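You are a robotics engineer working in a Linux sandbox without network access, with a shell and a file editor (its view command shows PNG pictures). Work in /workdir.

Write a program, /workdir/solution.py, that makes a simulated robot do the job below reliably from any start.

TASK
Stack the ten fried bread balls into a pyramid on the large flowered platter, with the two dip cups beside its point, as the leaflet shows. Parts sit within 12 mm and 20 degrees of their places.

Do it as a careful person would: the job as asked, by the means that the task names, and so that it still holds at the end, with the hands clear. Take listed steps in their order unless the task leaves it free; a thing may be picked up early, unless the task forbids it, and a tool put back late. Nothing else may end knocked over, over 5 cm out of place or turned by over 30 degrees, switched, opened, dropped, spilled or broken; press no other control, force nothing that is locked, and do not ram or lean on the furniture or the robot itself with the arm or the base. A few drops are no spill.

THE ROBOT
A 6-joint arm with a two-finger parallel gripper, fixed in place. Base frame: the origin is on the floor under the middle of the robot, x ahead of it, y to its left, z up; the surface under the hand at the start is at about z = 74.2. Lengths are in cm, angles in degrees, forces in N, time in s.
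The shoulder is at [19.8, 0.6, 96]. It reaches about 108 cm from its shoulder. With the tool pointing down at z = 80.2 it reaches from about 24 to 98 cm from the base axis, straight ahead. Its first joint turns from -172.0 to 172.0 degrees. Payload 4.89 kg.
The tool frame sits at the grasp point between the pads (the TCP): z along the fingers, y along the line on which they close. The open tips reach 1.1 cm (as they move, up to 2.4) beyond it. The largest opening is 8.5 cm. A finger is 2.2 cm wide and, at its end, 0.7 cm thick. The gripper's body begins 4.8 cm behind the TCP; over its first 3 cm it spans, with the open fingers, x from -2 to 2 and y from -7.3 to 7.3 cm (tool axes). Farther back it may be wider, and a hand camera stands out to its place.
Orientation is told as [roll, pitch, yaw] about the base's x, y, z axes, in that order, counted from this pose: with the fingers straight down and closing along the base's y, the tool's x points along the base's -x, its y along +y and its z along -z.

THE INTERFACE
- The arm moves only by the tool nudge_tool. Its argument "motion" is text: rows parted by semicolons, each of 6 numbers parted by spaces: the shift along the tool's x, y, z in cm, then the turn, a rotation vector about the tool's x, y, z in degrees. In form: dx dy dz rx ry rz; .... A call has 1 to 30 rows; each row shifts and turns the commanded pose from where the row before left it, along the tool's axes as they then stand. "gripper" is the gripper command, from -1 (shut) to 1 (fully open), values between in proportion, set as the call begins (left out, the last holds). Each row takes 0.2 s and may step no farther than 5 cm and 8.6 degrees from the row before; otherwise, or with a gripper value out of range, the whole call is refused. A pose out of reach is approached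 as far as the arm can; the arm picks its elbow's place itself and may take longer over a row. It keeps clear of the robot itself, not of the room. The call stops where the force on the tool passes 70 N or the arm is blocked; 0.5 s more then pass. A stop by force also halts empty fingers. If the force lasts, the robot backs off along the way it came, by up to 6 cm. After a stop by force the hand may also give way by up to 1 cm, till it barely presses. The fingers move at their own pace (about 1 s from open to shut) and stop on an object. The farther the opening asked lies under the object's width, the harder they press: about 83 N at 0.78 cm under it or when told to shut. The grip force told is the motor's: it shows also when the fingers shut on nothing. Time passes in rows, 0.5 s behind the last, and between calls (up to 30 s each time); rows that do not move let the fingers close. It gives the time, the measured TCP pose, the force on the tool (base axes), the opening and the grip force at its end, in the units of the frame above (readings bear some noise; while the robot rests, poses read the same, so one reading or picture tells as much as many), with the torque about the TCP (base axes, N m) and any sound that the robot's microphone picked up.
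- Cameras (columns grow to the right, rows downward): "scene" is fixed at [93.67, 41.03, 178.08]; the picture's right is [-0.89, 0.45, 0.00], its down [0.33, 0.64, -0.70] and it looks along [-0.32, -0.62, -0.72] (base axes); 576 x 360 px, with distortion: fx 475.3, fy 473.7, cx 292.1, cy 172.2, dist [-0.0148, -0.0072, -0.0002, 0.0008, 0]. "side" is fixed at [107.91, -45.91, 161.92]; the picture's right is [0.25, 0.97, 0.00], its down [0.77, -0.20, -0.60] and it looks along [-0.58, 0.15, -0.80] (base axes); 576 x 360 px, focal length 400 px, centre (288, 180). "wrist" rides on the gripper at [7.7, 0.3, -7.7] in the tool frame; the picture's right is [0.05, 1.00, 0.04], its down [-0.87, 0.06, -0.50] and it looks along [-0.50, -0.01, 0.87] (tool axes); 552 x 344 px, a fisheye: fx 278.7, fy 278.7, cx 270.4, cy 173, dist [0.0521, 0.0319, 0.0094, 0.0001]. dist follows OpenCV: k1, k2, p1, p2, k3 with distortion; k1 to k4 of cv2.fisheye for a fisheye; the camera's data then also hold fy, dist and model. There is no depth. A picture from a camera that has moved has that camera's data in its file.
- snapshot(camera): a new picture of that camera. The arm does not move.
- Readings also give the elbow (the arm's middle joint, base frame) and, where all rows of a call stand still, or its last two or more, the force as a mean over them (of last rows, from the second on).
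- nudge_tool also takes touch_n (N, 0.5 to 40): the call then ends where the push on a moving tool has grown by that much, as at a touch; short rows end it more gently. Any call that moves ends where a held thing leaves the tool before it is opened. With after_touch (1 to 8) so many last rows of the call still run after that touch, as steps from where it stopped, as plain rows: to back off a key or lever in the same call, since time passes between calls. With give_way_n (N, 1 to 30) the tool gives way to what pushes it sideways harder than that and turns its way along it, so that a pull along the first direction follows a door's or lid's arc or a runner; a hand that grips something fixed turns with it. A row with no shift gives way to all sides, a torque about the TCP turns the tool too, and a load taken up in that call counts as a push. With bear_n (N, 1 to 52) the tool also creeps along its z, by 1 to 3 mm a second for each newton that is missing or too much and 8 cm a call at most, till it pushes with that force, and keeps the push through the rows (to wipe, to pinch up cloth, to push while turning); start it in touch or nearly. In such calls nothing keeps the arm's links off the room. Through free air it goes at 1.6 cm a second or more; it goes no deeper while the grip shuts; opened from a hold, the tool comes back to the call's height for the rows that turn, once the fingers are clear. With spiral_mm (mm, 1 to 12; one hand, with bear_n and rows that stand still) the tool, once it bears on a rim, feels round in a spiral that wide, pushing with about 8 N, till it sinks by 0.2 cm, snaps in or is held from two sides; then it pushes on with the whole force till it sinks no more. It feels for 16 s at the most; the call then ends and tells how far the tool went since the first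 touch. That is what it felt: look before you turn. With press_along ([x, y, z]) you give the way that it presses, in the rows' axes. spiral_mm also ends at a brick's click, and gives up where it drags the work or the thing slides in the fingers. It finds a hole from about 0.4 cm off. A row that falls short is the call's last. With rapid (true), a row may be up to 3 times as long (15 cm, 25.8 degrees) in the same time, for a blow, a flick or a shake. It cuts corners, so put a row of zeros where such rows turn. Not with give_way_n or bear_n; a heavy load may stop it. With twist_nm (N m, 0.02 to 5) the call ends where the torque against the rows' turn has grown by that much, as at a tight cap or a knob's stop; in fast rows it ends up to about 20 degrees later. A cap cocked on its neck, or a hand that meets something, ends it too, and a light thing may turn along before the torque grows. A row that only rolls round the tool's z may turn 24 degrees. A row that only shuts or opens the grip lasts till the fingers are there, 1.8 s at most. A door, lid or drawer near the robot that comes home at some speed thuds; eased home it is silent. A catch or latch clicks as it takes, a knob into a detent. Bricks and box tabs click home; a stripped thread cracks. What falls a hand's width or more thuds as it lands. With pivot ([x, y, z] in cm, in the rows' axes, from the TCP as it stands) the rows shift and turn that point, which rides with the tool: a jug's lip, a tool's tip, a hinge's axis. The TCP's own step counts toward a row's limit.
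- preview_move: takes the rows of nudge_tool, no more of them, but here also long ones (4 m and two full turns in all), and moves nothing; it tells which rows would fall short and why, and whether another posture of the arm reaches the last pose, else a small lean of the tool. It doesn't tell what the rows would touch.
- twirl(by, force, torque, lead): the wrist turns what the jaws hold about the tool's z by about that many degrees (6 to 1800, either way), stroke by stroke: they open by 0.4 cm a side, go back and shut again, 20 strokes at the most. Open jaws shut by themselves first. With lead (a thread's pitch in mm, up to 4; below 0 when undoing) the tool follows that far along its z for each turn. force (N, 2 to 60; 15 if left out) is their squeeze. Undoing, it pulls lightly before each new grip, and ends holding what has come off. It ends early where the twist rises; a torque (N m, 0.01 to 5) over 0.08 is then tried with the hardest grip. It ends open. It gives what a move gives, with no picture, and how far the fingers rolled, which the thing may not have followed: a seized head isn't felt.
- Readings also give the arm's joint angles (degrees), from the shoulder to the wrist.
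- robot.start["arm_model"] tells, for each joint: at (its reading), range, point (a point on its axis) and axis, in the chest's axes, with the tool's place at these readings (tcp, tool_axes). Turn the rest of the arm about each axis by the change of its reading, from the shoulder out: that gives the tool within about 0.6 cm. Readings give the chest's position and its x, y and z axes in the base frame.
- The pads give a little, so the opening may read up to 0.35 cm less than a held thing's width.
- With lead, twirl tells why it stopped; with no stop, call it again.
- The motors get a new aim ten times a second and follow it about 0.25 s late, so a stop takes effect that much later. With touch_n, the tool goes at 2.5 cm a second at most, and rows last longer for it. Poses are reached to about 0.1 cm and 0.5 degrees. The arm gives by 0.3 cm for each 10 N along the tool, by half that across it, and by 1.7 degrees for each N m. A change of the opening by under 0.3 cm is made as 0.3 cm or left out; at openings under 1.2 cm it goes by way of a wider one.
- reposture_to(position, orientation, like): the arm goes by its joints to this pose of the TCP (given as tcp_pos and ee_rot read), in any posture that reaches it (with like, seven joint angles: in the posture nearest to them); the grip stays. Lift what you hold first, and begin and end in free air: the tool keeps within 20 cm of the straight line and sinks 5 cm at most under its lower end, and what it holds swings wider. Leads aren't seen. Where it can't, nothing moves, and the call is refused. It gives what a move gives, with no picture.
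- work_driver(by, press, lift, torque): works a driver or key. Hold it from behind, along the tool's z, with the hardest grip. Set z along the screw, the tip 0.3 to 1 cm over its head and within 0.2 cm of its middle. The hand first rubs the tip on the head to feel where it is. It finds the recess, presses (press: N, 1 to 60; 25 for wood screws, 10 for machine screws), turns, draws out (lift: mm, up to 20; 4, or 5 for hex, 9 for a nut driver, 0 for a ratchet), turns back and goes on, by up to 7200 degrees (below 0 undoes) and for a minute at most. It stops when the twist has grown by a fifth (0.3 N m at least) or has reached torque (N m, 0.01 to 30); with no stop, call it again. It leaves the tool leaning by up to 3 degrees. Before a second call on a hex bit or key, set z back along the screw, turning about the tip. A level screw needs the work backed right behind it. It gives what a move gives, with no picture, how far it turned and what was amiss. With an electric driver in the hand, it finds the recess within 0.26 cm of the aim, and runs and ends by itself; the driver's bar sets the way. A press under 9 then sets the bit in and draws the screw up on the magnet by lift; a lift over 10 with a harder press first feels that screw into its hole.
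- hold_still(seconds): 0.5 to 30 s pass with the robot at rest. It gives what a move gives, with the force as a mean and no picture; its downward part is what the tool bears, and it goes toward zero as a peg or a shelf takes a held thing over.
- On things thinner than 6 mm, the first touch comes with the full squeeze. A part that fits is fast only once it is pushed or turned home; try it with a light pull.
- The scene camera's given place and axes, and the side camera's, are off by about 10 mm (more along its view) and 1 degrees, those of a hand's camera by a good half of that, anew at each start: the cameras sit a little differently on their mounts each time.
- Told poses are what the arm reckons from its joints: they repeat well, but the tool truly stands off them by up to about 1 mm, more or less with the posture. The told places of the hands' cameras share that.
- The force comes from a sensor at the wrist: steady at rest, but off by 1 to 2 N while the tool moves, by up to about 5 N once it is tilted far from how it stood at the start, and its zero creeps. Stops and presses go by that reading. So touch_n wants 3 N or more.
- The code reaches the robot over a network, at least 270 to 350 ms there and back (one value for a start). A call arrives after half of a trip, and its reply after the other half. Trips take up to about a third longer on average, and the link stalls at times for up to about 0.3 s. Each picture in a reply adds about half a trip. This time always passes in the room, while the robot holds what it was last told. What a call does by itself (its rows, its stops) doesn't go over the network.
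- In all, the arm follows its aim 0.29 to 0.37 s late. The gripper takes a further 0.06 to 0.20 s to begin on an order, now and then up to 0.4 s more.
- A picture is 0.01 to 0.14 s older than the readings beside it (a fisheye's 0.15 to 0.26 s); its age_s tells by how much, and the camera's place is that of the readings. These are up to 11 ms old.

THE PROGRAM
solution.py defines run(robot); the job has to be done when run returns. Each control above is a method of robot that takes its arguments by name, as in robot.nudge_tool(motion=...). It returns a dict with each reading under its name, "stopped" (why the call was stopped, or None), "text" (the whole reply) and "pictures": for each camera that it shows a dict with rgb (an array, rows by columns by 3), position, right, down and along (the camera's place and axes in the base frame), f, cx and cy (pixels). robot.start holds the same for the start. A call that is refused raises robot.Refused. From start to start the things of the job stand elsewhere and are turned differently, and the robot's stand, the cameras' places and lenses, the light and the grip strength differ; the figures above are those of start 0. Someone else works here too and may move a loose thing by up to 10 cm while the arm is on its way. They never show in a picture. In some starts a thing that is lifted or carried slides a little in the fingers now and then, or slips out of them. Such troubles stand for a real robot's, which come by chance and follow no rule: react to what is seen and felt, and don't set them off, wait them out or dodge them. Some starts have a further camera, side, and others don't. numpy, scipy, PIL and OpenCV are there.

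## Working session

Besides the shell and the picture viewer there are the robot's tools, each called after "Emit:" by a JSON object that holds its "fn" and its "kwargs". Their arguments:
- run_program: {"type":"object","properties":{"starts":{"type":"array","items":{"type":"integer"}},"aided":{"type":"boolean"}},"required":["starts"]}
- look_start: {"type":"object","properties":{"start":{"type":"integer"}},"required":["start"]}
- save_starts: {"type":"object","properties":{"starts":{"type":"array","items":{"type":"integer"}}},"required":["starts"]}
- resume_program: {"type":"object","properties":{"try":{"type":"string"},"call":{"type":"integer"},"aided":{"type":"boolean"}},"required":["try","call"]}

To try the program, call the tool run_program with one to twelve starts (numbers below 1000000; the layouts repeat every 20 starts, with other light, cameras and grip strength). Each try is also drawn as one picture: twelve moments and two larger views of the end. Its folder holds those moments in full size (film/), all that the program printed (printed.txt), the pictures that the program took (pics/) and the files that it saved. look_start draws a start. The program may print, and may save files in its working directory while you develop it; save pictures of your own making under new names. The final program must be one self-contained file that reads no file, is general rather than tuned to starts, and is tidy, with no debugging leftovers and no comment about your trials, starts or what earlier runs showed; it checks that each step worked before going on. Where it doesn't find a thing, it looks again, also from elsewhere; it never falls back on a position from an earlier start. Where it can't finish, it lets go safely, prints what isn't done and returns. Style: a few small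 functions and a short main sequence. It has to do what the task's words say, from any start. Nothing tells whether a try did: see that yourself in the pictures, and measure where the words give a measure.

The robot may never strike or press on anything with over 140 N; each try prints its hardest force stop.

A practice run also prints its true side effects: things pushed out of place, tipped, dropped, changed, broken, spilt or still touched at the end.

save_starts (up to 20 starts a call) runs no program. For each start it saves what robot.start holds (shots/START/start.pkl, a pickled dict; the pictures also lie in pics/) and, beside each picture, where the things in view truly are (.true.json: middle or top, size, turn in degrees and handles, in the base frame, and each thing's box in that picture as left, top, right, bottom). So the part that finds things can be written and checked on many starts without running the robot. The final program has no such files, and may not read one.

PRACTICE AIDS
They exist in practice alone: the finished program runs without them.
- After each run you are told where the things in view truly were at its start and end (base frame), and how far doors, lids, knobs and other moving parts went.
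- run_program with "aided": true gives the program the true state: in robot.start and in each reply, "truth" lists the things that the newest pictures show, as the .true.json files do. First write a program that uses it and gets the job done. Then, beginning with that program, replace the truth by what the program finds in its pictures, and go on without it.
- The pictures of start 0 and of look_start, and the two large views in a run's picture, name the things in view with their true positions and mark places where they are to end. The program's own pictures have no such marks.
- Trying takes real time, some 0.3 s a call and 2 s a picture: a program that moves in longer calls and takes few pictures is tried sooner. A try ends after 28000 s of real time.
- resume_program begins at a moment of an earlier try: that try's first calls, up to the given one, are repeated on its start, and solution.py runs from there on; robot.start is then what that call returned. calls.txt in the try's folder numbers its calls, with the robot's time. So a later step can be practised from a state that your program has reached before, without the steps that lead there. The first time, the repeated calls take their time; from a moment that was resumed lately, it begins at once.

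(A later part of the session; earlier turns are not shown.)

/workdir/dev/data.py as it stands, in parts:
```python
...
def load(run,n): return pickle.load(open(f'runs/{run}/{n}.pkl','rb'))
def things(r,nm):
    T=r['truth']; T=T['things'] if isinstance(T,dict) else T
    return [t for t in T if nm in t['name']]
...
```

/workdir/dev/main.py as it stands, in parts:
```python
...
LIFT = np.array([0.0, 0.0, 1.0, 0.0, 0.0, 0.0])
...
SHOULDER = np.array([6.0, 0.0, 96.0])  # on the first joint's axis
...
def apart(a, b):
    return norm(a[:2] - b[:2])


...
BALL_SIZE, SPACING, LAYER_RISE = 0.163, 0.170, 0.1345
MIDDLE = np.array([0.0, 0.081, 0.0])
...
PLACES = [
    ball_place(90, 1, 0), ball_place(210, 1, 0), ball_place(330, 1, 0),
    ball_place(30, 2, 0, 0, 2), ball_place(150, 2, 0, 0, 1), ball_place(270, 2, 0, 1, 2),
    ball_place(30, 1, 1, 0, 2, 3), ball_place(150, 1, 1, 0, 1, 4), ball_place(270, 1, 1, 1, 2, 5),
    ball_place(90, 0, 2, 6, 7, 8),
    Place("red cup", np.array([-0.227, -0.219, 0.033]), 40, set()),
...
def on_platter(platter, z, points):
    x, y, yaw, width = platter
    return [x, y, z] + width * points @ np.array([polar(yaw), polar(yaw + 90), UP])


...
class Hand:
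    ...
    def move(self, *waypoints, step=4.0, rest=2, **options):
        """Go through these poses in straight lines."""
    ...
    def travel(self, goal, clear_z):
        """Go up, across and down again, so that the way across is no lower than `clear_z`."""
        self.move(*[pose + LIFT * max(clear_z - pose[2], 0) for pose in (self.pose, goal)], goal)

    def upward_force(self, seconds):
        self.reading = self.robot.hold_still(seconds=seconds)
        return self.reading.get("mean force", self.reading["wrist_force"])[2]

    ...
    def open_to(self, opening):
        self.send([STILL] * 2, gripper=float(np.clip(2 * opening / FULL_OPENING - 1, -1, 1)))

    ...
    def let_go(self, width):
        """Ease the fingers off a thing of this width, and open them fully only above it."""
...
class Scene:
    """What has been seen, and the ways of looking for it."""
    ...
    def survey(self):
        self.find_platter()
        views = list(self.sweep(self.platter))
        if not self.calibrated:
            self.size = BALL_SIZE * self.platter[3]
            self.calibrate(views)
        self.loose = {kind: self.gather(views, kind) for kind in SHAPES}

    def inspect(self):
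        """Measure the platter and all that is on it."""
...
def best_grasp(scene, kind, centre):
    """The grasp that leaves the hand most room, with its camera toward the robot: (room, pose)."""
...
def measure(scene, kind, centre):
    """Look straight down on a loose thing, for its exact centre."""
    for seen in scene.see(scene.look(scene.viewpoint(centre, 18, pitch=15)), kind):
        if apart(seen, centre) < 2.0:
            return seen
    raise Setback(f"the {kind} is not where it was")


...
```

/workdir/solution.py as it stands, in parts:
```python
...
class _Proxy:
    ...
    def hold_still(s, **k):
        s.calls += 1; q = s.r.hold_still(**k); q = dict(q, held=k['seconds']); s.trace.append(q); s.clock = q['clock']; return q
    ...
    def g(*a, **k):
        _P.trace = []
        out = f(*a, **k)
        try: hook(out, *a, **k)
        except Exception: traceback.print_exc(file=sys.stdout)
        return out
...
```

Emit:
{"fn": "run_program", "kwargs": {"starts": [44,49,46,48,71,65,67,76]}}

```text
start 44: the program ran to its end; ended at 1726 s after 862 calls; force stops 0; side effects: none; picture: runs/027_start44/film.png
truly, at the start (base frame, cm): fried bread ball middle [37.9, -44.2, 76.3], turned 83.0 degrees; fried bread ball middle [70.4, 12.8, 76.3], turned -130.0 degrees; fried bread ball middle [46.5, -43.0, 76.3], turned 60.0 degrees; fried bread ball middle [79.1, 14.5, 76.3], turned 69.0 degrees; fried bread ball middle [47.3, -36.8, 76.3], turned 38.0 degrees; fried bread ball middle [76.3, 22.8, 76.3], turned 50.0 degrees; fried bread ball middle [41.5, -32.0, 76.3], turned 140.0 degrees; fried bread ball middle [69.4, 21.2, 76.3], turned -136.0 degrees; fried bread ball middle [35.1, -38.1, 76.3], turned 108.0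 degrees; fried bread ball middle [64.9, 15.8, 76.3], turned -93.0 degrees; tomato sauce cup middle [51.3, 11.0, 75.3], turned -134.0 degrees; mint chutney cup middle [27.1, -27.2, 75.3], turned -121.0 degrees; steel draining plate middle [72.0, 18.2, 74.4], turned 50.0 degrees
truly, at the end (base frame, cm): fried bread ball middle [56.1, -14.0, 76.4], turned 110.0 degrees; fried bread ball middle [58.3, -15.9, 80.1], turned 137.0 degrees; fried bread ball middle [64.1, -11.2, 76.4], turned 91.0 degrees; fried bread ball middle [58.8, -13.1, 83.8], turned 40.0 degrees; fried bread ball middle [57.8, -18.7, 76.4], turned -16.0 degrees; fried bread ball middle [56.6, -11.2, 80.1], turned 19.0 degrees; fried bread ball middle [61.0, -15.0, 76.4], turned 110.0 degrees; fried bread ball middle [61.5, -12.3, 80.2], turned -105.0 degrees; fried bread ball middle [59.4, -10.4, 76.4], turned 21.0 degrees; fried bread ball middle [54.5, -9.4, 76.4], turned 108.0 degrees; tomato sauce cup middle [56.7, -2.7, 75.8], turned 147.0 degrees; mint chutney cup middle [48.2, -12.4, 75.8], turned -99.0 degrees; large flowered platter middle [57.0, -11.5, 74.6], turned -131.0 degrees; platter leaflet middle [84.3, -26.5, 87.9], turned -124.0 degrees; steel draining plate middle [43.2, -39.7, 74.4], turned 41.0 degrees

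start 49: the program ran to its end; ended at 1622 s after 818 calls; force stops 0; side effects: none; picture: runs/027_start49/film.png
truly, at the start (base frame, cm): fried bread ball middle [32.8, -66.7, 77.2], turned 2.0 degrees; fried bread ball middle [83.5, -25.1, 77.2], turned -39.0 degrees; fried bread ball middle [43.4, -68.1, 77.2], turned -111.0 degrees; fried bread ball middle [93.4, -21.0, 77.2], turned -20.0 degrees; fried bread ball middle [41.5, -59.4, 77.2], turned 117.0 degrees; fried bread ball middle [90.5, -13.7, 77.2], turned -57.0 degrees; fried bread ball middle [38.1, -54.7, 77.2], turned -96.0 degrees; fried bread ball middle [84.5, -13.6, 77.2], turned 162.0 degrees; fried bread ball middle [28.6, -60.9, 77.2], turned -143.0 degrees; fried bread ball middle [77.3, -17.7, 77.2], turned 58.0 degrees; tomato sauce cup middle [30.8, -37.0, 76.1], turned 106.0 degrees; mint chutney cup middle [72.8, -9.3, 76.1], turned 141.0 degrees; steel draining plate middle [86.4, -18.9, 75.4], turned 32.0 degrees
truly, at the end (base frame, cm): fried bread ball middle [56.3, -44.3, 77.3], turned -89.0 degrees; fried bread ball middle [62.1, -40.2, 80.4], turned -35.0 degrees; fried bread ball middle [57.2, -34.9, 77.3], turned -140.0 degrees; fried bread ball middle [59.4, -39.8, 84.2], turned -43.0 degrees; fried bread ball middle [56.7, -39.4, 77.3], turned 147.0 degrees; fried bread ball middle [58.2, -37.3, 80.8], turned -90.0 degrees; fried bread ball middle [60.5, -42.4, 77.3], turned -126.0 degrees; fried bread ball middle [57.8, -42.0, 80.7], turned 72.0 degrees; fried bread ball middle [60.9, -37.4, 77.3], turned 128.0 degrees; fried bread ball middle [64.9, -40.3, 77.3], turned 85.0 degrees; tomato sauce cup middle [61.5, -30.1, 76.6],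 turned 27.0 degrees; mint chutney cup middle [50.6, -35.2, 76.6], turned 161.0 degrees; large flowered platter middle [58.5, -37.8, 75.5], turned -155.0 degrees; platter leaflet middle [84.4, -53.3, 87.1], turned -154.0 degrees; steel draining plate middle [36.8, -62.1, 75.4], turned 35.0 degrees

start 46: the program ran to its end; ended at 1394 s after 704 calls; force stops 0; side effects: none; picture: runs/027_start46/film.png
truly, at the start (base frame, cm): fried bread ball middle [33.8, -58.0, 77.0], turned 98.0 degrees; fried bread ball middle [91.0, -14.2, 77.0], turned -56.0 degrees; fried bread ball middle [43.0, -56.7, 77.0], turned 47.0 degrees; fried bread ball middle [97.0, -11.0, 77.0], turned 26.0 degrees; fried bread ball middle [47.7, -50.5, 77.0], turned -111.0 degrees; fried bread ball middle [93.2, -2.5, 77.0], turned 159.0 degrees; fried bread ball middle [40.3, -44.2, 77.0], turned 81.0 degrees; fried bread ball middle [87.2, -3.6, 77.0], turned 43.0 degrees; fried bread ball middle [34.1, -47.3, 77.0], turned 33.0 degrees; fried bread ball middle [82.4, -8.6, 77.0], turned 150.0 degrees; tomato sauce cup middle [70.1, -4.0, 75.9], turned -11.0 degrees; mint chutney cup middle [48.4, -23.2, 75.9], turned 172.0 degrees; large flowered platter middle [67.4, -32.7, 75.3], turned -140.0 degrees
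truly, at the end (base frame, cm): fried bread ball middle [66.0, -35.0, 77.1], turned 136.0 degrees; fried bread ball middle [71.8, -34.0, 80.9], turned -28.0 degrees; fried bread ball middle [74.7, -33.6, 77.1], turned 85.0 degrees; fried bread ball middle [68.9, -34.6, 84.6], turned 1.0 degrees; fried bread ball middle [67.0, -40.0, 77.1], turned 166.0 degrees; fried bread ball middle [67.1, -32.3, 80.9], turned 135.0 degrees; fried bread ball middle [70.0, -31.7, 77.1], turned -2.0 degrees; fried bread ball middle [67.9, -37.3, 80.9], turned -89.0 degrees; fried bread ball middle [70.8, -36.7, 77.1], turned 11.0 degrees; fried bread ball middle [65.1, -30.0, 77.1], turned 103.0 degrees; tomato sauce cup middle [68.5, -23.7, 76.5], turned -83.0 degrees; mint chutney cup middle [58.4, -32.0, 76.5], turned -161.0 degrees; large flowered platter middle [67.4, -32.7, 75.3], turned -140.0 degrees; platter leaflet middle [85.3, -56.4, 88.5], turned -142.0 degrees

start 48: the program ran to its end; ended at 1501 s after 733 calls; force stops 0; side effects: none; picture: runs/027_start48/film.png
truly, at the start (base frame, cm): fried bread ball middle [36.4, -53.1, 75.9], turned -56.0 degrees; fried bread ball middle [88.9, -25.5, 75.9], turned 103.0 degrees; fried bread ball middle [42.5, -54.7, 75.9], turned 10.0 degrees; fried bread ball middle [95.2, -21.7, 75.9], turned -17.0 degrees; fried bread ball middle [46.1, -45.1, 75.9], turned 74.0 degrees; fried bread ball middle [96.2, -15.6, 75.9], turned 173.0 degrees; fried bread ball middle [38.5, -42.1, 75.9], turned 74.0 degrees; fried bread ball middle [86.2, -13.9, 75.9], turned -147.0 degrees; fried bread ball middle [33.2, -48.3, 75.9], turned 84.0 degrees; fried bread ball middle [86.0, -20.1, 75.9],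 turned -1.0 degrees; tomato sauce cup middle [67.6, -5.0, 74.9], turned -160.0 degrees; mint chutney cup middle [31.2, -33.1, 74.9], turned -87.0 degrees; steel draining plate middle [40.2, -48.3, 74.0], turned 34.0 degrees; large flowered platter middle [60.0, -27.0, 74.2], turned -168.0 degrees
truly, at the end (base frame, cm): fried bread ball middle [56.5, -32.9, 76.0], turned 13.0 degrees; fried bread ball middle [63.1, -30.1, 79.6], turned 108.0 degrees; fried bread ball middle [65.7, -31.0, 76.0], turned 18.0 degrees; fried bread ball middle [60.4, -29.2, 83.2], turned -74.0 degrees; fried bread ball middle [58.0, -28.5, 76.0], turned 81.0 degrees; fried bread ball middle [59.9, -26.5, 79.6], turned 126.0 degrees; fried bread ball middle [61.2, -32.0, 76.0], turned 21.0 degrees; fried bread ball middle [59.4, -23.9, 76.0], turned -169.0 degrees; fried bread ball middle [62.6, -27.4, 76.0], turned 154.0 degrees; fried bread ball middle [58.6, -31.1, 79.6], turned 71.0 degrees; tomato sauce cup middle [64.8, -19.9, 75.4], turned 98.0 degrees; mint chutney cup middle [52.7, -22.5, 75.4], turned -87.0 degrees; large flowered platter middle [60.0, -27.0, 74.2], turned -168.0 degrees; platter leaflet middle [74.7, -55.6, 86.1], turned -145.0 degrees; steel draining plate middle [40.3, -48.2, 74.0], turned 34.0 degrees; steel draining plate middle [90.8, -18.7, 74.0], turned 34.0 degrees

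start 71: the program ran to its end; ended at 2024 s after 963 calls; force stops 0; side effects: none; picture: runs/027_start71/film.png
truly, at the start (base frame, cm): fried bread ball middle [63.2, -44.8, 76.4], turned -65.0 degrees; fried bread ball middle [100.9, 11.5, 76.4], turned -154.0 degrees; fried bread ball middle [69.8, -43.9, 76.4], turned -180.0 degrees; fried bread ball middle [103.2, 20.5, 76.4], turned -49.0 degrees; fried bread ball middle [70.0, -33.6, 76.4], turned 145.0 degrees; fried bread ball middle [94.8, 25.2, 76.4], turned -110.0 degrees; fried bread ball middle [61.9, -35.6, 76.4], turned -47.0 degrees; fried bread ball middle [91.8, 17.9, 76.4], turned 84.0 degrees; fried bread ball middle [58.5, -40.6, 76.4], turned 45.0 degrees; fried bread ball middle [94.8, 11.6, 76.4], turned -127.0 degrees; tomato sauce cup middle [58.4, -8.1, 75.3], turned 149.0 degrees; mint chutney cup middle [80.2, 16.2, 75.3], turned 63.0 degrees
truly, at the end (base frame, cm): fried bread ball middle [75.1, -16.0, 76.5], turned -1.0 degrees; fried bread ball middle [78.4, -9.2, 80.1], turned 104.0 degrees; fried bread ball middle [85.2, -12.5, 76.5], turned 172.0 degrees; fried bread ball middle [79.5, -12.2, 83.4], turned -156.0 degrees; fried bread ball middle [76.2, -10.8, 76.5], turned 134.0 degrees; fried bread ball middle [82.4, -12.7, 79.7], turned -138.0 degrees; fried bread ball middle [80.0, -14.5, 76.5], turned -134.0 degrees; fried bread ball middle [77.6, -6.6, 76.5], turned 14.0 degrees; fried bread ball middle [81.1, -9.7, 76.5], turned 107.0 degrees; fried bread ball middle [77.1, -13.7, 79.9], turned -104.0 degrees; tomato sauce cup middle [82.8, -2.2, 75.8], turned 34.0 degrees; mint chutney cup middle [70.9, -5.8, 75.8], turned 47.0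 degrees; large flowered platter middle [78.6, -9.6, 74.7], turned -163.0 degrees; platter leaflet middle [104.8, -21.8, 86.9], turned -124.0 degrees; steel draining plate middle [65.1, -40.6, 74.5], turned 67.0 degrees

start 65: the program ran to its end; ended at 1175 s after 579 calls; force stops 0; side effects: none; picture: runs/027_start65/film.png
truly, at the start (base frame, cm): fried bread ball middle [38.0, -60.4, 76.4], turned 58.0 degrees; fried bread ball middle [83.3, -20.1, 76.4], turned -126.0 degrees; fried bread ball middle [44.7, -58.3, 76.4], turned 11.0 degrees; fried bread ball middle [89.4, -14.1, 76.4], turned 105.0 degrees; fried bread ball middle [47.0, -49.9, 76.4], turned 75.0 degrees; fried bread ball middle [84.8, -6.6, 76.4], turned -73.0 degrees; fried bread ball middle [38.7, -46.1, 76.4], turned -30.0 degrees; fried bread ball middle [77.6, -8.4, 76.4], turned -45.0 degrees; fried bread ball middle [34.6, -52.0, 76.4], turned -31.0 degrees; fried bread ball middle [78.0, -15.6, 76.4], turned 49.0 degrees; tomato sauce cup middle [31.7, -37.9, 75.3], turned 16.0 degrees; mint chutney cup middle [67.3, 2.4, 75.3], turned -19.0 degrees; large flowered platter middle [58.5, -26.6, 74.7], turned -141.0 degrees; steel draining plate middle [40.7, -53.4, 74.4], turned 50.0 degrees; platter leaflet middle [75.2, -52.1, 86.3], turned -135.0 degrees
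truly, at the end (base frame, cm): fried bread ball middle [57.8, -33.6, 76.5], turned -25.0 degrees; fried bread ball middle [58.2, -26.2, 80.2], turned -149.0 degrees; fried bread ball middle [65.5, -27.5, 76.5], turned 46.0 degrees; fried bread ball middle [60.0, -28.5, 83.8], turned 80.0 degrees; fried bread ball middle [57.2, -28.8, 76.5], turned 110.0 degrees; fried bread ball middle [62.6, -28.0, 80.1], turned -38.0 degrees; fried bread ball middle [61.8, -30.6, 76.5], turned -76.0 degrees; fried bread ball middle [56.5, -24.1, 76.5], turned -72.0 degrees; fried bread ball middle [60.9, -25.7, 76.5], turned -115.0 degrees; fried bread ball middle [59.0, -31.0, 80.1], turned -36.0 degrees; tomato sauce cup middle [59.7, -17.9, 75.9], turned -59.0 degrees; mint chutney cup middle [49.8, -25.8, 75.9], turned 6.0 degrees; large flowered platter middle [58.5, -26.6, 74.7], turned -141.0 degrees; platter leaflet middle [75.2, -52.1, 86.3], turned -135.0 degrees; steel draining plate middle [82.9, -12.9, 74.4], turned 42.0 degrees; steel draining plate middle [40.7, -53.4, 74.4], turned 50.0 degrees

start 67: the program ran to its end; ended at 1380 s after 674 calls; force stops 0; side effects: none; picture: runs/027_start67/film.png
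truly, at the start (base frame, cm): fried bread ball middle [31.2, -61.2, 75.9], turned 80.0 degrees; fried bread ball middle [80.4, -32.5, 75.9], turned 15.0 degrees; fried bread ball middle [37.6, -55.8, 75.9], turned -6.0 degrees; fried bread ball middle [85.5, -34.6, 75.9], turned 161.0 degrees; fried bread ball middle [35.8, -48.9, 75.9], turned 102.0 degrees; fried bread ball middle [88.7, -23.7, 75.9], turned -32.0 degrees; fried bread ball middle [26.8, -50.5, 75.9], turned 8.0 degrees; fried bread ball middle [83.0, -22.7, 75.9], turned -96.0 degrees; fried bread ball middle [26.9, -57.6, 75.9], turned 28.0 degrees; fried bread ball middle [77.9, -25.1, 75.9], turned -141.0 degrees; tomato sauce cup middle [71.7, -10.1, 74.9], turned 3.0 degrees; mint chutney cup middle [43.1, -22.8, 74.9], turned -33.0 degrees; large flowered platter middle [57.2, -34.4, 74.3], turned -150.0 degrees; steel draining plate middle [32.5, -54.7, 74.1], turned 70.0 degrees
truly, at the end (base frame, cm): fried bread ball middle [63.3, -36.3, 75.9], turned 114.0 degrees; fried bread ball middle [60.7, -36.2, 79.3], turned 48.0 degrees; fried bread ball middle [55.8, -40.6, 75.9], turned -89.0 degrees; fried bread ball middle [58.3, -36.3, 82.7], turned 132.0 degrees; fried bread ball middle [59.6, -34.0, 75.9], turned 17.0 degrees; fried bread ball middle [57.1, -34.1, 79.3], turned -63.0 degrees; fried bread ball middle [59.6, -38.4, 75.9], turned -17.0 degrees; fried bread ball middle [57.1, -38.4, 79.3], turned 173.0 degrees; fried bread ball middle [55.7, -36.3, 75.9], turned 61.0 degrees; fried bread ball middle [55.8, -31.8, 75.9], turned 169.0 degrees; tomato sauce cup middle [59.6, -26.8, 75.4], turned -75.0 degrees; mint chutney cup middle [49.6, -32.6, 75.4], turned -9.0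 degrees; large flowered platter middle [57.3, -34.4, 74.3], turned -150.0 degrees; platter leaflet middle [64.0, -68.7, 86.8], turned -151.0 degrees; steel draining plate middle [83.0, -28.0, 74.1], turned 13.0 degrees; steel draining plate middle [32.5, -54.7, 74.1], turned 70.0 degrees

start 76: the program ran to its end; ended at 1210 s after 606 calls; force stops 0; side effects: none; picture: runs/027_start76/film.png
truly, at the start (base frame, cm): fried bread ball middle [28.1, -70.0, 76.8], turned 145.0 degrees; fried bread ball middle [73.7, -25.4, 76.8], turned 82.0 degrees; fried bread ball middle [34.0, -63.3, 76.8], turned -148.0 degrees; fried bread ball middle [80.1, -23.2, 76.8], turned -148.0 degrees; fried bread ball middle [30.9, -58.3, 76.8], turned 51.0 degrees; fried bread ball middle [80.0, -13.6, 76.8], turned -79.0 degrees; fried bread ball middle [23.8, -55.8, 76.8], turned -20.0 degrees; fried bread ball middle [72.9, -15.9, 76.8], turned -46.0 degrees; fried bread ball middle [22.0, -62.7, 76.8], turned -70.0 degrees; fried bread ball middle [69.5, -21.3, 76.8], turned -160.0 degrees; tomato sauce cup middle [53.1, -18.9, 75.8], turned 37.0 degrees; mint chutney cup middle [24.1, -39.5, 75.8], turned -89.0 degrees; steel draining plate middle [75.2, -19.5, 75.0], turned 36.0 degrees
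truly, at the end (base frame, cm): fried bread ball middle [58.1, -40.7, 80.3], turned 179.0 degrees; fried bread ball middle [54.1, -42.7, 80.4], turned -8.0 degrees; fried bread ball middle [53.1, -35.9, 76.9], turned -172.0 degrees; fried bread ball middle [55.6, -40.5, 83.9], turned -176.0 degrees; fried bread ball middle [56.9, -38.3, 76.9], turned -33.0 degrees; fried bread ball middle [54.3, -38.3, 80.4], turned -100.0 degrees; fried bread ball middle [56.7, -43.0, 76.9], turned -36.0 degrees; fried bread ball middle [60.8, -40.8, 76.9], turned -9.0 degrees; fried bread ball middle [52.9, -40.4, 76.9], turned -34.0 degrees; fried bread ball middle [52.7, -44.9, 76.9], turned 152.0 degrees; tomato sauce cup middle [57.2, -30.8, 76.3], turned -38.0 degrees; mint chutney cup middle [46.5, -36.3, 76.3], turned -64.0 degrees; large flowered platter middle [54.5, -38.6, 75.2], turned -153.0 degrees; platter leaflet middle [76.0, -58.2, 87.4], turned -147.0 degrees; steel draining plate middle [75.2, -19.5, 75.0], turned 36.0 degrees; steel draining plate middle [28.2, -62.1, 75.0], turned 71.0 degrees
```

```bash
cd /workdir/dev; cat > sum.sh <<'P'
#!/bin/bash
for d in /workdir/runs/$1_start*; do f=$d/log.txt; echo "== $(basename $d) $(tail -2 $f | cut -c1-50| tr '\n' ' ')"; grep -oE "(Looking again|Trouble|SOUND|Traceback).*" $f | cut -c1-80 | sed 's/Looking again//' | tr '\n' ';'; python3 - $f <<'Q'
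import re,sys
t=open(sys.argv[1]).read()
print(' filled',*re.findall(r'filled (\d+)',t))
print('   F',*['%s%s'%(a,'/'+b if float(b)>float(a)+2 else '') for a,b in re.findall(r'F ([\d.]+) max ([\d.]+)',t)],'sq',*re.findall(r'sq ([\d.-]+)',t)[-1:],'!',t.count('!'))
L=[tuple(map(float,x)) for x in re.findall(r'last ([\d.]+)/([\d.]+)',t)]
print('   last max %.2f min share %.2f'%(max(a for a,b in L),min(b for a,b in L)),'down',*re.findall(r'(\S+) gf',t))
Q
done
P
bash sum.sh 027; cat > chk.py <<'P'
"""usage: chk.py start 'px py yaw' 'x y z; ... (10 balls, red, green)'"""
import sys,json,glob,numpy as np
from scipy.optimize import linear_sum_assignment as lsa
from main import *
def chk(start,plat,things):
    W=None
    for f in glob.glob(f'/workdir/shots/{start%20}/pics/*.true.json')+glob.glob(f'/workdir/shots/{start%20+20}/pics/*.true.json'):
        T=json.load(open(f)); T=T['things'] if isinstance(T,dict) else T
        W=next((t['size'][0] for t in T if 'flowered' in t['name']),W)
    P=np.array([x.split() for x in things.split(';')],float); p=(*map(float,plat.split()),W)
    z0=P[:10,2].min(); at=np.array([q.at for q in PLACES]); at[:10,:2]=MIDDLE[:2]+(at[:10,:2]-MIDDLE[:2])*.176/SPACING; at[:10,2]*=.1275/LAYER_RISE
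    G=on_platter(p,z0,at); C=norm(P[:10,None]-G[:10],axis=2); i,j=lsa(C.T)
    print(start,'balls mm',np.round(10*C.T[i,j]).astype(int),'cups mm',np.round(10*norm((P[10:]-G[10:])[:,:2],axis=1)).astype(int))
for l in sys.stdin:
    if l.strip(): a,b,c=l.split('|'); chk(int(a),b,c)
P
python3 chk.py <<'P'
71|78.6 -9.6 -163|75.1 -16 76.5;78.4 -9.2 80.1;85.2 -12.5 76.5;79.5 -12.2 83.4;76.2 -10.8 76.5;82.4 -12.7 79.7;80 -14.5 76.5;77.6 -6.6 76.5;81.1 -9.7 76.5;77.1 -13.7 79.9;82.8 -2.2 0;70.9 -5.8 0
49|58.5 -37.8 -155|56.3 -44.3 77.3;62.1 -40.2 80.4;57.2 -34.9 77.3;59.4 -39.8 84.2;56.7 -39.4 77.3;58.2 -37.3 80.8;60.5 -42.4 77.3;57.8 -42 80.7;60.9 -37.4 77.3;64.9 -40.3 77.3;61.5 -30.1 0;50.6 -35.2 0
P
```

```text
== 027_start44 The pyramid and both cups are in place. END calls 862 cpu 34 
: stopped in row 4: the held thing left the tool; the commanded pos;: stopped in row 16: the held thing left the tool; the commanded po;: the ball has slid in the fingers;: stopped in row 4: the held thing left the tool; the commanded pos;: stopped in row 14: the held thing left the tool; the commanded po; filled 0 0 1 2 3 4 5 5 5 6 6 7 8 9 10 11 12
   F 1.2 1.5 2.0 2.5 1.1 2.8 1.2 0.9 2.3 1.9 1.4 1.7 1.5 2.3 20.9 12.4/50.9 sq 0.27 ! 0
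   last max 0.19 min share 0.90 down -0.43:1.1(-0.04) 0.15:0.2(-0.12) 0.06:2.1 0.21:1.7 -0.01:1.0(-0.19) 0.07:1.8 0.53:2.1 0.05:0.1(-0.13) 0.09:0.7(-0.26) 0.00:0.1(-0.29) -0.00:0.5(-0.18) 0.10:3.6 0.10:2.1
== 027_start46 The pyramid and both cups are in place. END calls 704 cpu 19 
: the ball has slid in the fingers; filled 0 1 2 3 4 5 6 6 7 8 9 9 10 11 12
   F 0.8 1.4 1.3 2.5 1.2 1.2 1.4 1.3 1.3 1.4 2.5 1.4 17.7 17.1 sq 0.34 ! 1
   last max 0.18 min share 0.87 down 0.17:2.1 0.12:2.7 0.20:2.8 0.15:3.2 0.15:3.2 0.09:3.2 0.43:1.8 0.11:1.7 -0.00:2.3 0.12:-0.1(-0.19) 0.02:2.8 -0.14:1.0(-0.45) 0.06:2.8 0.08:2.6
== 027_start48 The pyramid and both cups are in place. END calls 733 cpu 21 
: stopped in row 8: the held thing left the tool; the commanded pos; filled 0 1 2 3 4 5 6 7 8 8 9 9 10 11 12
   F 2.3 1.8 2.2 1.5 2.0 1.4 1.5 1.9 2.0 2.1 1.2 1.8 17.0 16.3 sq 0.21 ! 1
   last max 0.19 min share 0.87 down 0.12:1.5 0.14:2.0 0.12:1.4 0.13:1.8 0.10:0.3(-0.15) -0.42:1.7(-0.01) -0.08:1.1(-0.51) 0.12:0.5(-0.29) -0.08:1.7 -0.11:1.1(-0.24) -0.08:0.5(-0.14) 0.09:0.7(-0.13) 0.12:3.5 0.04:1.1
== 027_start49 The pyramid and both cups are in place. END calls 818 cpu 35 
: stopped in row 14: the held thing left the tool; the commanded po; filled 0 1 2 3 4 5 6 7 6 6 7 8 9 9 10 11 12
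   F 1.5 2.2 2.0 2.1 1.2 2.3 2.0 1.3 1.3 2.4 1.9 2.7 1.8 2.1 16.5 13.2 sq 0.23 ! 0
   last max 0.20 min share 0.68 down 0.10:2.8 0.11:2.9 0.10:2.4 0.13:3.4 0.03:1.2 0.09:3.0 -0.01:0.8(-0.26) -0.00:3.8 0.10:2.5 -0.09:0.8(-0.17) 0.14:0.7(-0.17) 0.01:2.5 -0.02:0.6(-0.21) 0.06:3.3 0.12:1.5
== 027_start65 The pyramid and both cups are in place. END calls 579 cpu 17 
 filled 0 1 2 3 4 5 6 7 8 9 10 11 12
   F 1.8 1.6 2.0 1.6 2.1 1.9 2.1 2.3 1.8 1.6 24.2 17.6 sq 0.20 ! 1
   last max 0.21 min share 0.93 down 0.16:2.3 0.21:0.9 0.15:3.2 0.09:3.4 0.07:3.6 0.37:2.6 0.12:-0.1(-0.23) 0.13:2.3 0.15:0.7(-0.27) 0.07:0.0(-0.14) 0.04:2.6 0.04:3.0
== 027_start67 The pyramid and both cups are in place. END calls 674 cpu 15 
: the ball has slid in the fingers; filled 0 1 2 3 4 5 6 7 8 8 9 10 11 12
   F 2.9 2.6 1.4 1.5 2.0 2.2 1.7 2.4 1.6 1.2 2.4 17.1 17.9 sq 0.15 ! 0
   last max 0.27 min share 0.87 down 0.15:3.2 0.13:1.7 0.10:2.0 0.14:1.7 0.10:2.6 0.02:1.5 0.09:1.5(-0.28) 0.19:0.7(-0.23) 0.16:2.4 0.03:1.1(-0.43) 0.10:0.1(-0.25) -0.19:2.6 0.13:2.4
== 027_start71 The pyramid and both cups are in place. END calls 963 cpu 27 
: stopped in row 21: the held thing left the tool; the commanded po;: stopped in row 18: the held thing left the tool; the commanded po; filled 0 1 2 3 3 4 5 6 6 7 7 6 7 8 8 9 9 10 11 12
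   F 3.2 2.0 1.3 1.8 2.2 2.2 1.1 1.2 2.2 2.5 1.8 2.2 2.0 1.9 1.8 2.7 1.7 16.0 16.6 sq 0.11 ! 0
   last max 0.21 min share 0.85 down 0.11:2.3 0.14:1.8 0.08:1.9 0.40:2.6 0.04:2.0 0.06:2.1 0.09:2.0 -0.07:2.3 0.00:1.1(-0.45) -0.01:2.8 0.02:3.4 -0.23:1.4 0.14:1.7 0.02:1.0(-0.20) -0.04:2.2 -0.11:0.3(-0.15) 0.08:1.4 0.02:2.0
== 027_start76 The pyramid and both cups are in place. END calls 606 cpu 21 
 filled 0 1 2 3 4 5 6 7 8 9 10 11 12
   F 1.7 1.1 0.8 1.7 1.4 2.2 1.9 1.5 1.5 1.8 18.9/40.7 12.4/36.0 sq 0.29 ! 1
   last max 0.24 min share 0.90 down 0.07:3.3 -0.04:0.8(-0.11) 0.03:0.5 0.11:2.8 0.13:2.8 0.16:3.0 0.15:0.8(-0.16) -0.08:1.4(-0.71) 0.11:0.7 0.02:0.9(-0.38) 0.16:2.5 0.07:5.0
71 balls mm [1 0 4 4 7 2 3 6 2 5] cups mm [2 1]
49 balls mm [2 1 1 1 2 1 1 4 1 2] cups mm [1 1]
```

```bash
cd /workdir/dev; cat > lg.sh <<'P'
#!/bin/bash
sed -E 's/; the commanded pos.*//; s/mount.*//; s/platter \[.*//; s/ +/ /g; s/look (ball|red cup|green cup) shift.*//; s/^ last.*//; s/pose \[.*\] r/r/' /workdir/runs/$1/log.txt | tr '\n' ' ' | sed -E 's/ +/ /g; s/INSPECT call/\nI/g' | sed -n "$2"
P
for s in 44 48 49 71; do echo == $s; bash lg.sh 027_start$s '1,$p' | grep -A1 "Looking" | cut -c1-430; done
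```

```text
== 44
I 33 t 69 filled 0 strays [] off grip 0.43 0.12 -0.17 F 1.2 max 1.5 sq 0.27 r 47.8 Looking again: stopped in row 4: the held thing left the tool SURVEY call 82 {'ball': 10, 'red cup': 1, 'green cup': 1} level 76.36 
I 86 t 157 filled 0 strays [] off grip 0.31 0.02 -0.24 F 1.5 max 1.8 sq 0.27 r 47.6 down call 141 0.67:0.1 0.67:0.1 0.55:0.1 0.44:0.5 0.32:0.2(0.00) 0.20:0.2(-0.01) 0.10:0.2(0.01) 0.03:1.2(-0.03) -0.06:1.1(-0.07) -0.13:1.1(-0.03) -0.28:1.1(-0.08) -0.35:1.1(-0.07) -0.43:1.1(-0.04) gf 1.2 
--
I 241 t 493 filled 3 strays [] off 0 3 2 grip 0.43 0.12 -0.17 F 1.1 max 1.3 sq 0.26 r 55.3 Looking again: stopped in row 16: the held thing left the tool SURVEY call 290 {'ball': 6, 'red cup': 1, 'green cup': 1} level 76.36 
I 294 t 585 filled 4 strays [] off 1 3 2 2 grip 0.31 0.02 -0.34 F 2.8 max 3.3 sq 0.23 r 59.2 down call 330 0.72:-0.3 0.61:-0.1 0.48:-0.2 0.48:-0.2 0.37:-0.4(-0.01) 0.26:-0.6(0.00) 0.21:1.7 gf 2.8 
I 339 t 674 filled 5 strays [] off 1 2 2 3 1 grip 0.43 0.12 -0.17 F 1.2 max 1.2 sq 0.24 r 61.1 Looking again: the ball has slid in the fingers SURVEY call 389 {'ball': 4, 'red cup': 1, 'green cup': 1} level 76.36 
I 393 t 765 filled 5 strays [[51.3, -11.9, 76.2]] off 1 4 2 3 0 grip 0.43 0.12 -0.17 F 0.9 max 1.5 sq 0.27 r 46.9 Looking again: stopped in row 4: the held thing left the tool down call 434 0.63:-0.1 0.52:0.1 0.52:0.1 0.40:-0.1 0.28:0.2(0.01) 0.18:0.1(-0.02) 0.07:1.4(-0.01) -0.01:1.0(-0.19) gf 0.9 SURVEY call 457 {'ball': 5, 'red cup': 1, 'green cup': 1} level 76.36 
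I 461 t 905 filled 5 strays [] off 1 3 2 3 2 grip 0.30 0.01 -0.35 F 2.3 max 2.8 sq 0.25 r 47.5 down call 501 0.70:0.1 0.61:0.4 0.48:0.4 0.35:0.4(0.00) 0.36:0.4(0.00) 0.23:0.3(0.02) 0.11:0.2(-0.01) 0.07:1.8 gf 1.8 
I 510 t 1007 filled 6 strays [] off 1 4 2 3 1 1 grip 0.43 0.12 -0.17 0.24 -0.05 -0.34 F 1.9 max 2.2 sq 0.27 r 65.7 Looking again: stopped in row 14: the held thing left the tool down call 547 0.67:0.2 0.59:1.4 0.53:2.1 gf 1.1 SURVEY call 571 {'ball': 4, 'red cup': 1, 'green cup': 1} level 76.36 
I 575 t 1122 filled 6 strays [] off 1 3 1 2 0 1 grip 0.31 0.02 -0.29 F 1.4 max 1.9 sq 0.28 r 65.9 down call 613 0.62:-0.4 0.63:-0.4 0.52:-0.1 0.39:-0.1(0.01) 0.30:-0.1(-0.02) 0.16:-0.1(0.02) 0.05:0.1(-0.13) gf 1.4 
== 48
I 258 t 504 filled 5 strays [] off 1 1 3 3 3 grip 0.45 0.16 -0.12 F 1.4 max 1.8 sq 0.22 r 81.4 Looking again: stopped in row 8: the held thing left the tool down call 316 0.72:0.7 0.62:0.3 0.51:0.1 0.41:0.1 0.23:0.2(-0.03) 0.15:0.3(0.02) 0.03:-0.2(-0.01) -0.07:0.0(0.03) -0.15:0.7(-0.03) -0.25:0.2(-0.04) -0.36:0.4(0.04) -0.42:1.7(-0.01) gf 0.0 SURVEY call 339 {'ball': 4, 'red cup': 1, 'green cup': 1} level 75.88 
I 343 t 688 filled 6 strays [] off 1 1 1 1 1 2 grip 0.34 0.06 -0.20 F 1.5 max 1.6 sq 0.23 r 82.5 down call 387 0.70:-0.5 0.58:-0.3 0.46:0.3 0.34:0.1(0.00) 0.34:0.1(-0.03) 0.24:0.2(0.01) 0.12:0.3(-0.10) -0.01:1.2(-0.09) -0.08:1.1(-0.51) gf 1.2 
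== 49
I 379 t 749 filled 7 strays [] off 3 1 2 - 1 0 0 grip 0.40 0.11 -0.16 F 1.3 max 1.5 sq 0.25 r 81.4 Looking again: stopped in row 14: the held thing left the tool SURVEY call 428 {'ball': 2, 'red cup': 1, 'green cup': 1} level 77.17 
I 432 t 840 filled 6 strays [[65.8, -36.3, 77.2], [64.5, -40.9, 77.1]] off 0 1 3 3 1 2 grip 0.39 0.10 -0.17 F 1.3 max 1.6 sq 0.26 r 70.0 down call 469 0.71:0.0 0.61:0.0 0.47:-0.3 0.47:-0.3 0.35:-0.1(0.06) 0.24:0.4(0.03) 0.11:0.6(-0.07) 0.02:0.9(0.00) -0.00:3.8 gf 2.1 
== 71
I 169 t 348 filled 3 strays [] off 1 1 0 grip 0.45 0.16 -0.12 F 1.8 max 2.1 sq 0.21 r 72.7 Looking again: stopped in row 21: the held thing left the tool down call 203 0.69:0.2 0.58:0.5 0.46:0.2 0.46:0.2 0.40:2.6 gf 1.6 SURVEY call 226 {'ball': 7, 'red cup': 1, 'green cup': 1} level 76.48 
I 230 t 465 filled 3 strays [] off 1 2 1 grip 0.45 0.16 -0.08 F 2.2 max 2.5 sq 0.19 r 72.2 down call 271 0.77:-0.1 0.65:0.0 0.54:-0.2 0.54:-0.2 0.43:-0.1 0.32:-0.4(0.02) 0.21:-0.5(0.00) 0.07:-0.4(0.03) 0.04:2.0 gf 2.5 
--
I 520 t 1075 filled 7 strays [] off 0 1 1 1 3 2 1 grip 0.44 0.15 -0.09 F 1.8 max 2.3 sq 0.17 r 72.4 Looking again: stopped in row 18: the held thing left the tool SURVEY call 569 {'ball': 2, 'red cup': 1, 'green cup': 1} level 76.48 
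I 573 t 1172 filled 6 strays [[84.5, -12.5, 76.4], [83.3, -17.3, 76.6]] off 2 1 4 3 1 3 grip 0.44 0.15 -0.09 F 2.2 max 2.3 sq 0.15 r 79.2 down call 608 0.66:-0.0 0.53:-0.1 0.53:-0.1 0.38:0.1(0.01) 0.27:0.3(0.01) 0.17:0.8(0.05) 0.04:0.8(-0.07) 0.02:3.4 gf 2.5 
```

```bash
cd /workdir; cat > dev/x2.py <<'P'

def run(robot):
    h=Hand(robot); s=Scene(h); s.survey(); s.inspect(); D=s.size; print('D %.2f'%D)
    balls=sorted(s.loose['ball'],key=lambda b:apart(b,SHOULDER))
    def steps(w):
        n=int(np.ceil((D+.15-w)/.3)); h.open_to(D+1); h.open_to(w+n*.3); t=''
        for _ in range(n):
            if h.opening>w+.2: h.open_to(h.opening-.3); t+='!' if h.reading['stopped'] else ''
        return t
    F=lambda:np.mean([robot.hold_still(seconds=.5)['grip_force'] for _ in range(2)])
    for k,b in enumerate(balls[:7]):
        b=measure(s,'ball',b); g=best_grasp(s,'ball',b)[1]; h.open_to(D+1.3); h.travel(g,g[2]+6)
        steps(D-.3); f0=F(); out='ball %d %.2f:%.1f |'%(k,D-h.opening,f0)
        if k==6:
            h.move(g+.3*LIFT); a=h.upward_force(2); h.open_to(D+.5); print('weight',h.upward_force(2)-a); break
        for x in (np.arange(.45,1.5,.1) if k<3 else (.4,.45,.5,.55,.6,.7,.8,1,1.3,1.6,2)):
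            if k<3: t=steps(D-x); out+=' %.2f:%.1f%s'%(D-h.opening,F(),t)
            else: h.open_to(D+2.5); h.open_to(D-.4+x); h.open_to(D-.4); out+=' %.2f>%.2f%s'%(x,D-h.opening,'!' if h.reading['stopped'] else '')
            steps(D-.3); f=F()
            if f<.35*f0: out+=' DENT %.2f:%.1f'%(D-h.opening,f); break
        print(out); h.let_go(D)
P
cat dev/main.py dev/x2.py > solution.py
```

```text
(no output)
```

Emit:
{"fn": "run_program", "kwargs": {"starts": [46,42,44], "aided": true}}

```text
start 46: the program ran to its end; ended at 1202 s after 762 calls; force stops 0; side effects: the hand isn't clear of fried ball; picture: runs/028_start46/film.png
truly, at the start (base frame, cm): fried bread ball middle [33.8, -58.0, 77.0], turned 98.0 degrees; fried bread ball middle [91.0, -14.2, 77.0], turned -56.0 degrees; fried bread ball middle [43.0, -56.7, 77.0], turned 47.0 degrees; fried bread ball middle [97.0, -11.0, 77.0], turned 26.0 degrees; fried bread ball middle [47.7, -50.5, 77.0], turned -111.0 degrees; fried bread ball middle [93.2, -2.5, 77.0], turned 159.0 degrees; fried bread ball middle [40.3, -44.2, 77.0], turned 81.0 degrees; fried bread ball middle [87.2, -3.6, 77.0], turned 43.0 degrees; fried bread ball middle [34.1, -47.3, 77.0], turned 33.0 degrees; fried bread ball middle [82.4, -8.6, 77.0], turned 150.0 degrees; tomato sauce cup middle [70.1, -4.0, 75.9], turned -11.0 degrees; mint chutney cup middle [48.4, -23.2, 75.9], turned 172.0 degrees; large flowered platter middle [67.4, -32.7, 75.3], turned -140.0 degrees
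truly, at the end (base frame, cm): fried bread ball middle [33.9, -58.3, 77.0], turned 92.0 degrees; fried bread ball middle [91.1, -14.2, 77.0], turned -56.0 degrees; fried bread ball middle [43.2, -56.9, 77.0], turned 48.0 degrees; fried bread ball middle [97.0, -11.0, 77.0], turned 26.0 degrees; fried bread ball middle [47.9, -50.8, 77.0], turned -117.0 degrees; fried bread ball middle [93.2, -2.5, 77.0], turned 159.0 degrees; fried bread ball middle [40.3, -44.4, 77.0], turned 85.0 degrees; fried bread ball middle [87.2, -3.6, 77.0], turned 43.0 degrees; fried bread ball middle [34.1, -47.6, 77.0], turned 32.0 degrees; fried bread ball middle [82.5, -8.7, 77.0], turned 152.0 degrees; tomato sauce cup middle [70.1, -4.0, 75.9], turned -11.0 degrees; mint chutney cup middle [48.4, -23.2, 75.9], turned 172.0 degrees; steel draining plate middle [89.8, -8.3, 75.0], turned 41.0 degrees; lifting knob middle [100.1, 27.4, 76.0], turned 1.0 degrees; large flowered platter middle [67.4, -32.7, 75.3], turned -140.0 degrees; rice dumpling middle [113.7, 19.8, 76.5], turned 156.0 degrees
D 4.71
ball 0 0.27:1.4 | 0.49:2.0 0.49:1.8 0.49:2.7 0.60:2.9 0.64:3.1 0.79:4.8 0.90:6.6 0.90:6.2 0.86:5.8 0.94:6.4 0.97:7.0
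ball 1 0.27:1.6 | 0.38:2.1 0.42:2.8 0.46:3.3 0.60:3.5 0.64:4.2 0.68:4.6 0.79:6.3 0.79:5.4 0.82:5.9 0.90:6.8 0.94:7.0
ball 2 0.27:1.6 | 0.46:2.6 0.42:3.0 0.46:2.7 0.60:3.6 0.75:5.0 0.79:5.6 0.79:5.2 0.82:5.2 0.90:7.0 0.90:7.2 0.94:7.9
ball 3 0.23:1.3 | 0.40>0.42 0.45>0.42 0.50>0.46 0.55>0.38 0.60>0.34! 0.70>0.49 0.80>0.34 DENT 0.23:0.5
ball 4 0.23:1.6 | 0.40>0.42 0.45>0.42 0.50>0.42 0.55>0.31! DENT 0.23:0.5
ball 5 0.27:1.6 | 0.40>0.16! 0.45>0.34 0.50>0.46 0.55>0.31! 0.60>0.38 0.70>-0.03! DENT 0.23:0.5
weight 0.4

start 42: the program ran to its end; ended at 1052 s after 650 calls; force stops 0; side effects: the hand isn't clear of fried ball; picture: runs/028_start42/film.png
truly, at the start (base frame, cm): fried bread ball middle [15.0, -61.5, 77.1], turned 31.0 degrees; fried bread ball middle [70.4, -31.6, 77.1], turned 20.0 degrees; fried bread ball middle [27.0, -62.6, 77.1], turned -23.0 degrees; fried bread ball middle [77.6, -29.4, 77.1], turned -161.0 degrees; fried bread ball middle [30.0, -56.1, 77.1], turned -36.0 degrees; fried bread ball middle [75.4, -22.7, 77.1], turned 15.0 degrees; fried bread ball middle [23.0, -52.0, 77.1], turned 141.0 degrees; fried bread ball middle [69.1, -17.8, 77.1], turned 176.0 degrees; fried bread ball middle [17.6, -54.5, 77.1], turned -150.0 degrees; fried bread ball middle [65.8, -26.6, 77.1], turned 101.0 degrees; tomato sauce cup middle [56.4, -15.9, 76.1], turned 178.0 degrees; mint chutney cup middle [20.3, -35.0, 76.1], turned 37.0 degrees; steel draining plate middle [21.7, -57.6, 75.2], turned 31.0 degrees; large flowered platter middle [45.6, -42.0, 75.5], turned -150.0 degrees
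truly, at the end (base frame, cm): fried bread ball middle [15.0, -61.6, 77.1], turned 32.0 degrees; fried bread ball middle [70.4, -31.6, 77.1], turned 20.0 degrees; fried bread ball middle [27.0, -62.7, 77.1], turned -21.0 degrees; fried bread ball middle [77.6, -29.4, 77.1], turned -161.0 degrees; fried bread ball middle [30.0, -56.2, 77.1], turned -35.0 degrees; fried bread ball middle [75.4, -22.7, 77.1], turned 15.0 degrees; fried bread ball middle [23.1, -52.1, 77.1], turned 139.0 degrees; fried bread ball middle [69.1, -17.8, 77.1], turned 175.0 degrees; fried bread ball middle [17.6, -54.7, 77.1], turned -151.0 degrees; fried bread ball middle [65.8, -26.5, 77.1], turned 103.0 degrees; tomato sauce cup middle [56.4, -15.9, 76.1], turned 178.0 degrees; mint chutney cup middle [20.3, -35.0, 76.1], turned 37.0 degrees; steel draining plate middle [21.7, -57.7, 75.2], turned 31.0 degrees; large flowered platter middle [45.6, -42.0, 75.5], turned -150.0 degrees; platter leaflet middle [70.0, -61.4, 88.8], turned -151.0 degrees
D 4.44
ball 0 0.28:4.2 | 0.36:5.8 0.47:7.9 0.47:8.9 0.52:8.7 0.57:8.9! 0.60:10.4 0.68:11.8 0.73:13.4 0.73:13.6 0.76:9.0! DENT 0.25:0.1
ball 1 0.20:4.4 | 0.36:8.1 0.41:3.2! DENT 0.25:0.7
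ball 2 0.20:4.2 | 0.36:6.2! 0.44:7.9 0.47:7.9 0.44:19.8! DENT 0.20:1.2
ball 3 0.20:4.5 | 0.40>0.28 0.45>-0.04! 0.50>-0.04! 0.55>0.25 0.60>0.25 0.70>0.25 0.80>0.28 1.00>0.28 1.30>0.31 1.60>0.25 2.00>0.25
ball 4 0.28:4.6 | 0.40>0.41 0.45>0.36 0.50>0.25! 0.55>0.31 0.60>0.31 0.70>0.31 0.80>0.25! 1.00>0.41 1.30>0.31 1.60>0.44 2.00>0.31
ball 5 0.12:2.7 | 0.40>0.15! 0.45>0.44 0.50>0.44 0.55>0.09! 0.60>0.25 0.70>0.25 0.80>0.36 1.00>0.25 1.30>0.25 1.60>0.28 2.00>0.28
weight 0.41000000000000003

start 44: the program ran to its end; ended at 1055 s after 648 calls; force stops 0; side effects: fried ball broken; the hand isn't clear of fried ball; picture: runs/028_start44/film.png
truly, at the start (base frame, cm): fried bread ball middle [37.9, -44.2, 76.3], turned 83.0 degrees; fried bread ball middle [70.4, 12.8, 76.3], turned -130.0 degrees; fried bread ball middle [46.5, -43.0, 76.3], turned 60.0 degrees; fried bread ball middle [79.1, 14.5, 76.3], turned 69.0 degrees; fried bread ball middle [47.3, -36.8, 76.3], turned 38.0 degrees; fried bread ball middle [76.3, 22.8, 76.3], turned 50.0 degrees; fried bread ball middle [41.5, -32.0, 76.3], turned 140.0 degrees; fried bread ball middle [69.4, 21.2, 76.3], turned -136.0 degrees; fried bread ball middle [35.1, -38.1, 76.3], turned 108.0 degrees; fried bread ball middle [64.9, 15.8, 76.3], turned -93.0 degrees; tomato sauce cup middle [51.3, 11.0, 75.3], turned -134.0 degrees; mint chutney cup middle [27.1, -27.2, 75.3], turned -121.0 degrees; steel draining plate middle [72.0, 18.2, 74.4], turned 50.0 degrees
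truly, at the end (base frame, cm): fried bread ball middle [37.9, -44.1, 76.3], turned 71.0 degrees; fried bread ball middle [70.3, 12.7, 76.3], turned -134.0 degrees; fried bread ball middle [46.5, -43.1, 76.3], turned 65.0 degrees; fried bread ball middle [79.1, 14.5, 76.3], turned 69.0 degrees; fried bread ball middle [47.4, -36.8, 76.3], turned 35.0 degrees; fried bread ball middle [76.3, 22.8, 76.3], turned 50.0 degrees; fried bread ball middle [41.5, -32.1, 76.3], turned 137.0 degrees; fried bread ball middle [69.4, 21.2, 76.3], turned -136.0 degrees; fried bread ball middle [35.1, -38.2, 76.3], turned 101.0 degrees; fried bread ball middle [64.9, 15.7, 76.3], turned -91.0 degrees; tomato sauce cup middle [51.3, 11.0, 75.3], turned -134.0 degrees; mint chutney cup middle [27.1, -27.2, 75.3], turned -121.0 degrees; steel draining plate middle [72.0, 18.2, 74.4], turned 50.0 degrees; large flowered platter middle [57.0, -11.6, 74.6], turned -131.0 degrees; lifting knob middle [83.6, 50.4, 75.4], turned 6.0 degrees; platter leaflet middle [84.3, -26.5, 87.9], turned -124.0 degrees
D 4.61
ball 0 0.24:1.8 | 0.48:3.5 0.46:2.9 0.60:3.1 0.72:4.1 0.72:4.9 0.82:5.6 0.94:8.7 0.94:8.7 1.01:10.7 1.06:11.3 1.08:12.1
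ball 1 0.24:1.6 | 0.41:3.2 0.48:4.2 0.58:4.5 0.65:5.3 0.72:6.2 0.77:6.8 0.94:9.8 0.96:7.5! 1.06:10.2 1.06:10.0 1.13:11.3 DENT 0.29:0.3
ball 2 0.34:2.7 | 0.36:3.2 0.46:4.0 0.53:5.4 0.58:5.9 0.60:6.4 0.70:7.7 0.77:9.1 0.84:8.8 1.06:10.6 DENT 0.29:0.8
ball 3 0.24:1.6 | 0.40>0.46 0.45>0.34! DENT 0.34:0.6
ball 4 0.34:2.0 | 0.40>0.36 0.45>0.22! 0.50>0.36! DENT 0.24:0.6
ball 5 0.34:1.9 | 0.40>0.41 0.45>0.36 0.50>0.36! DENT 0.24:0.1
weight 0.49
```

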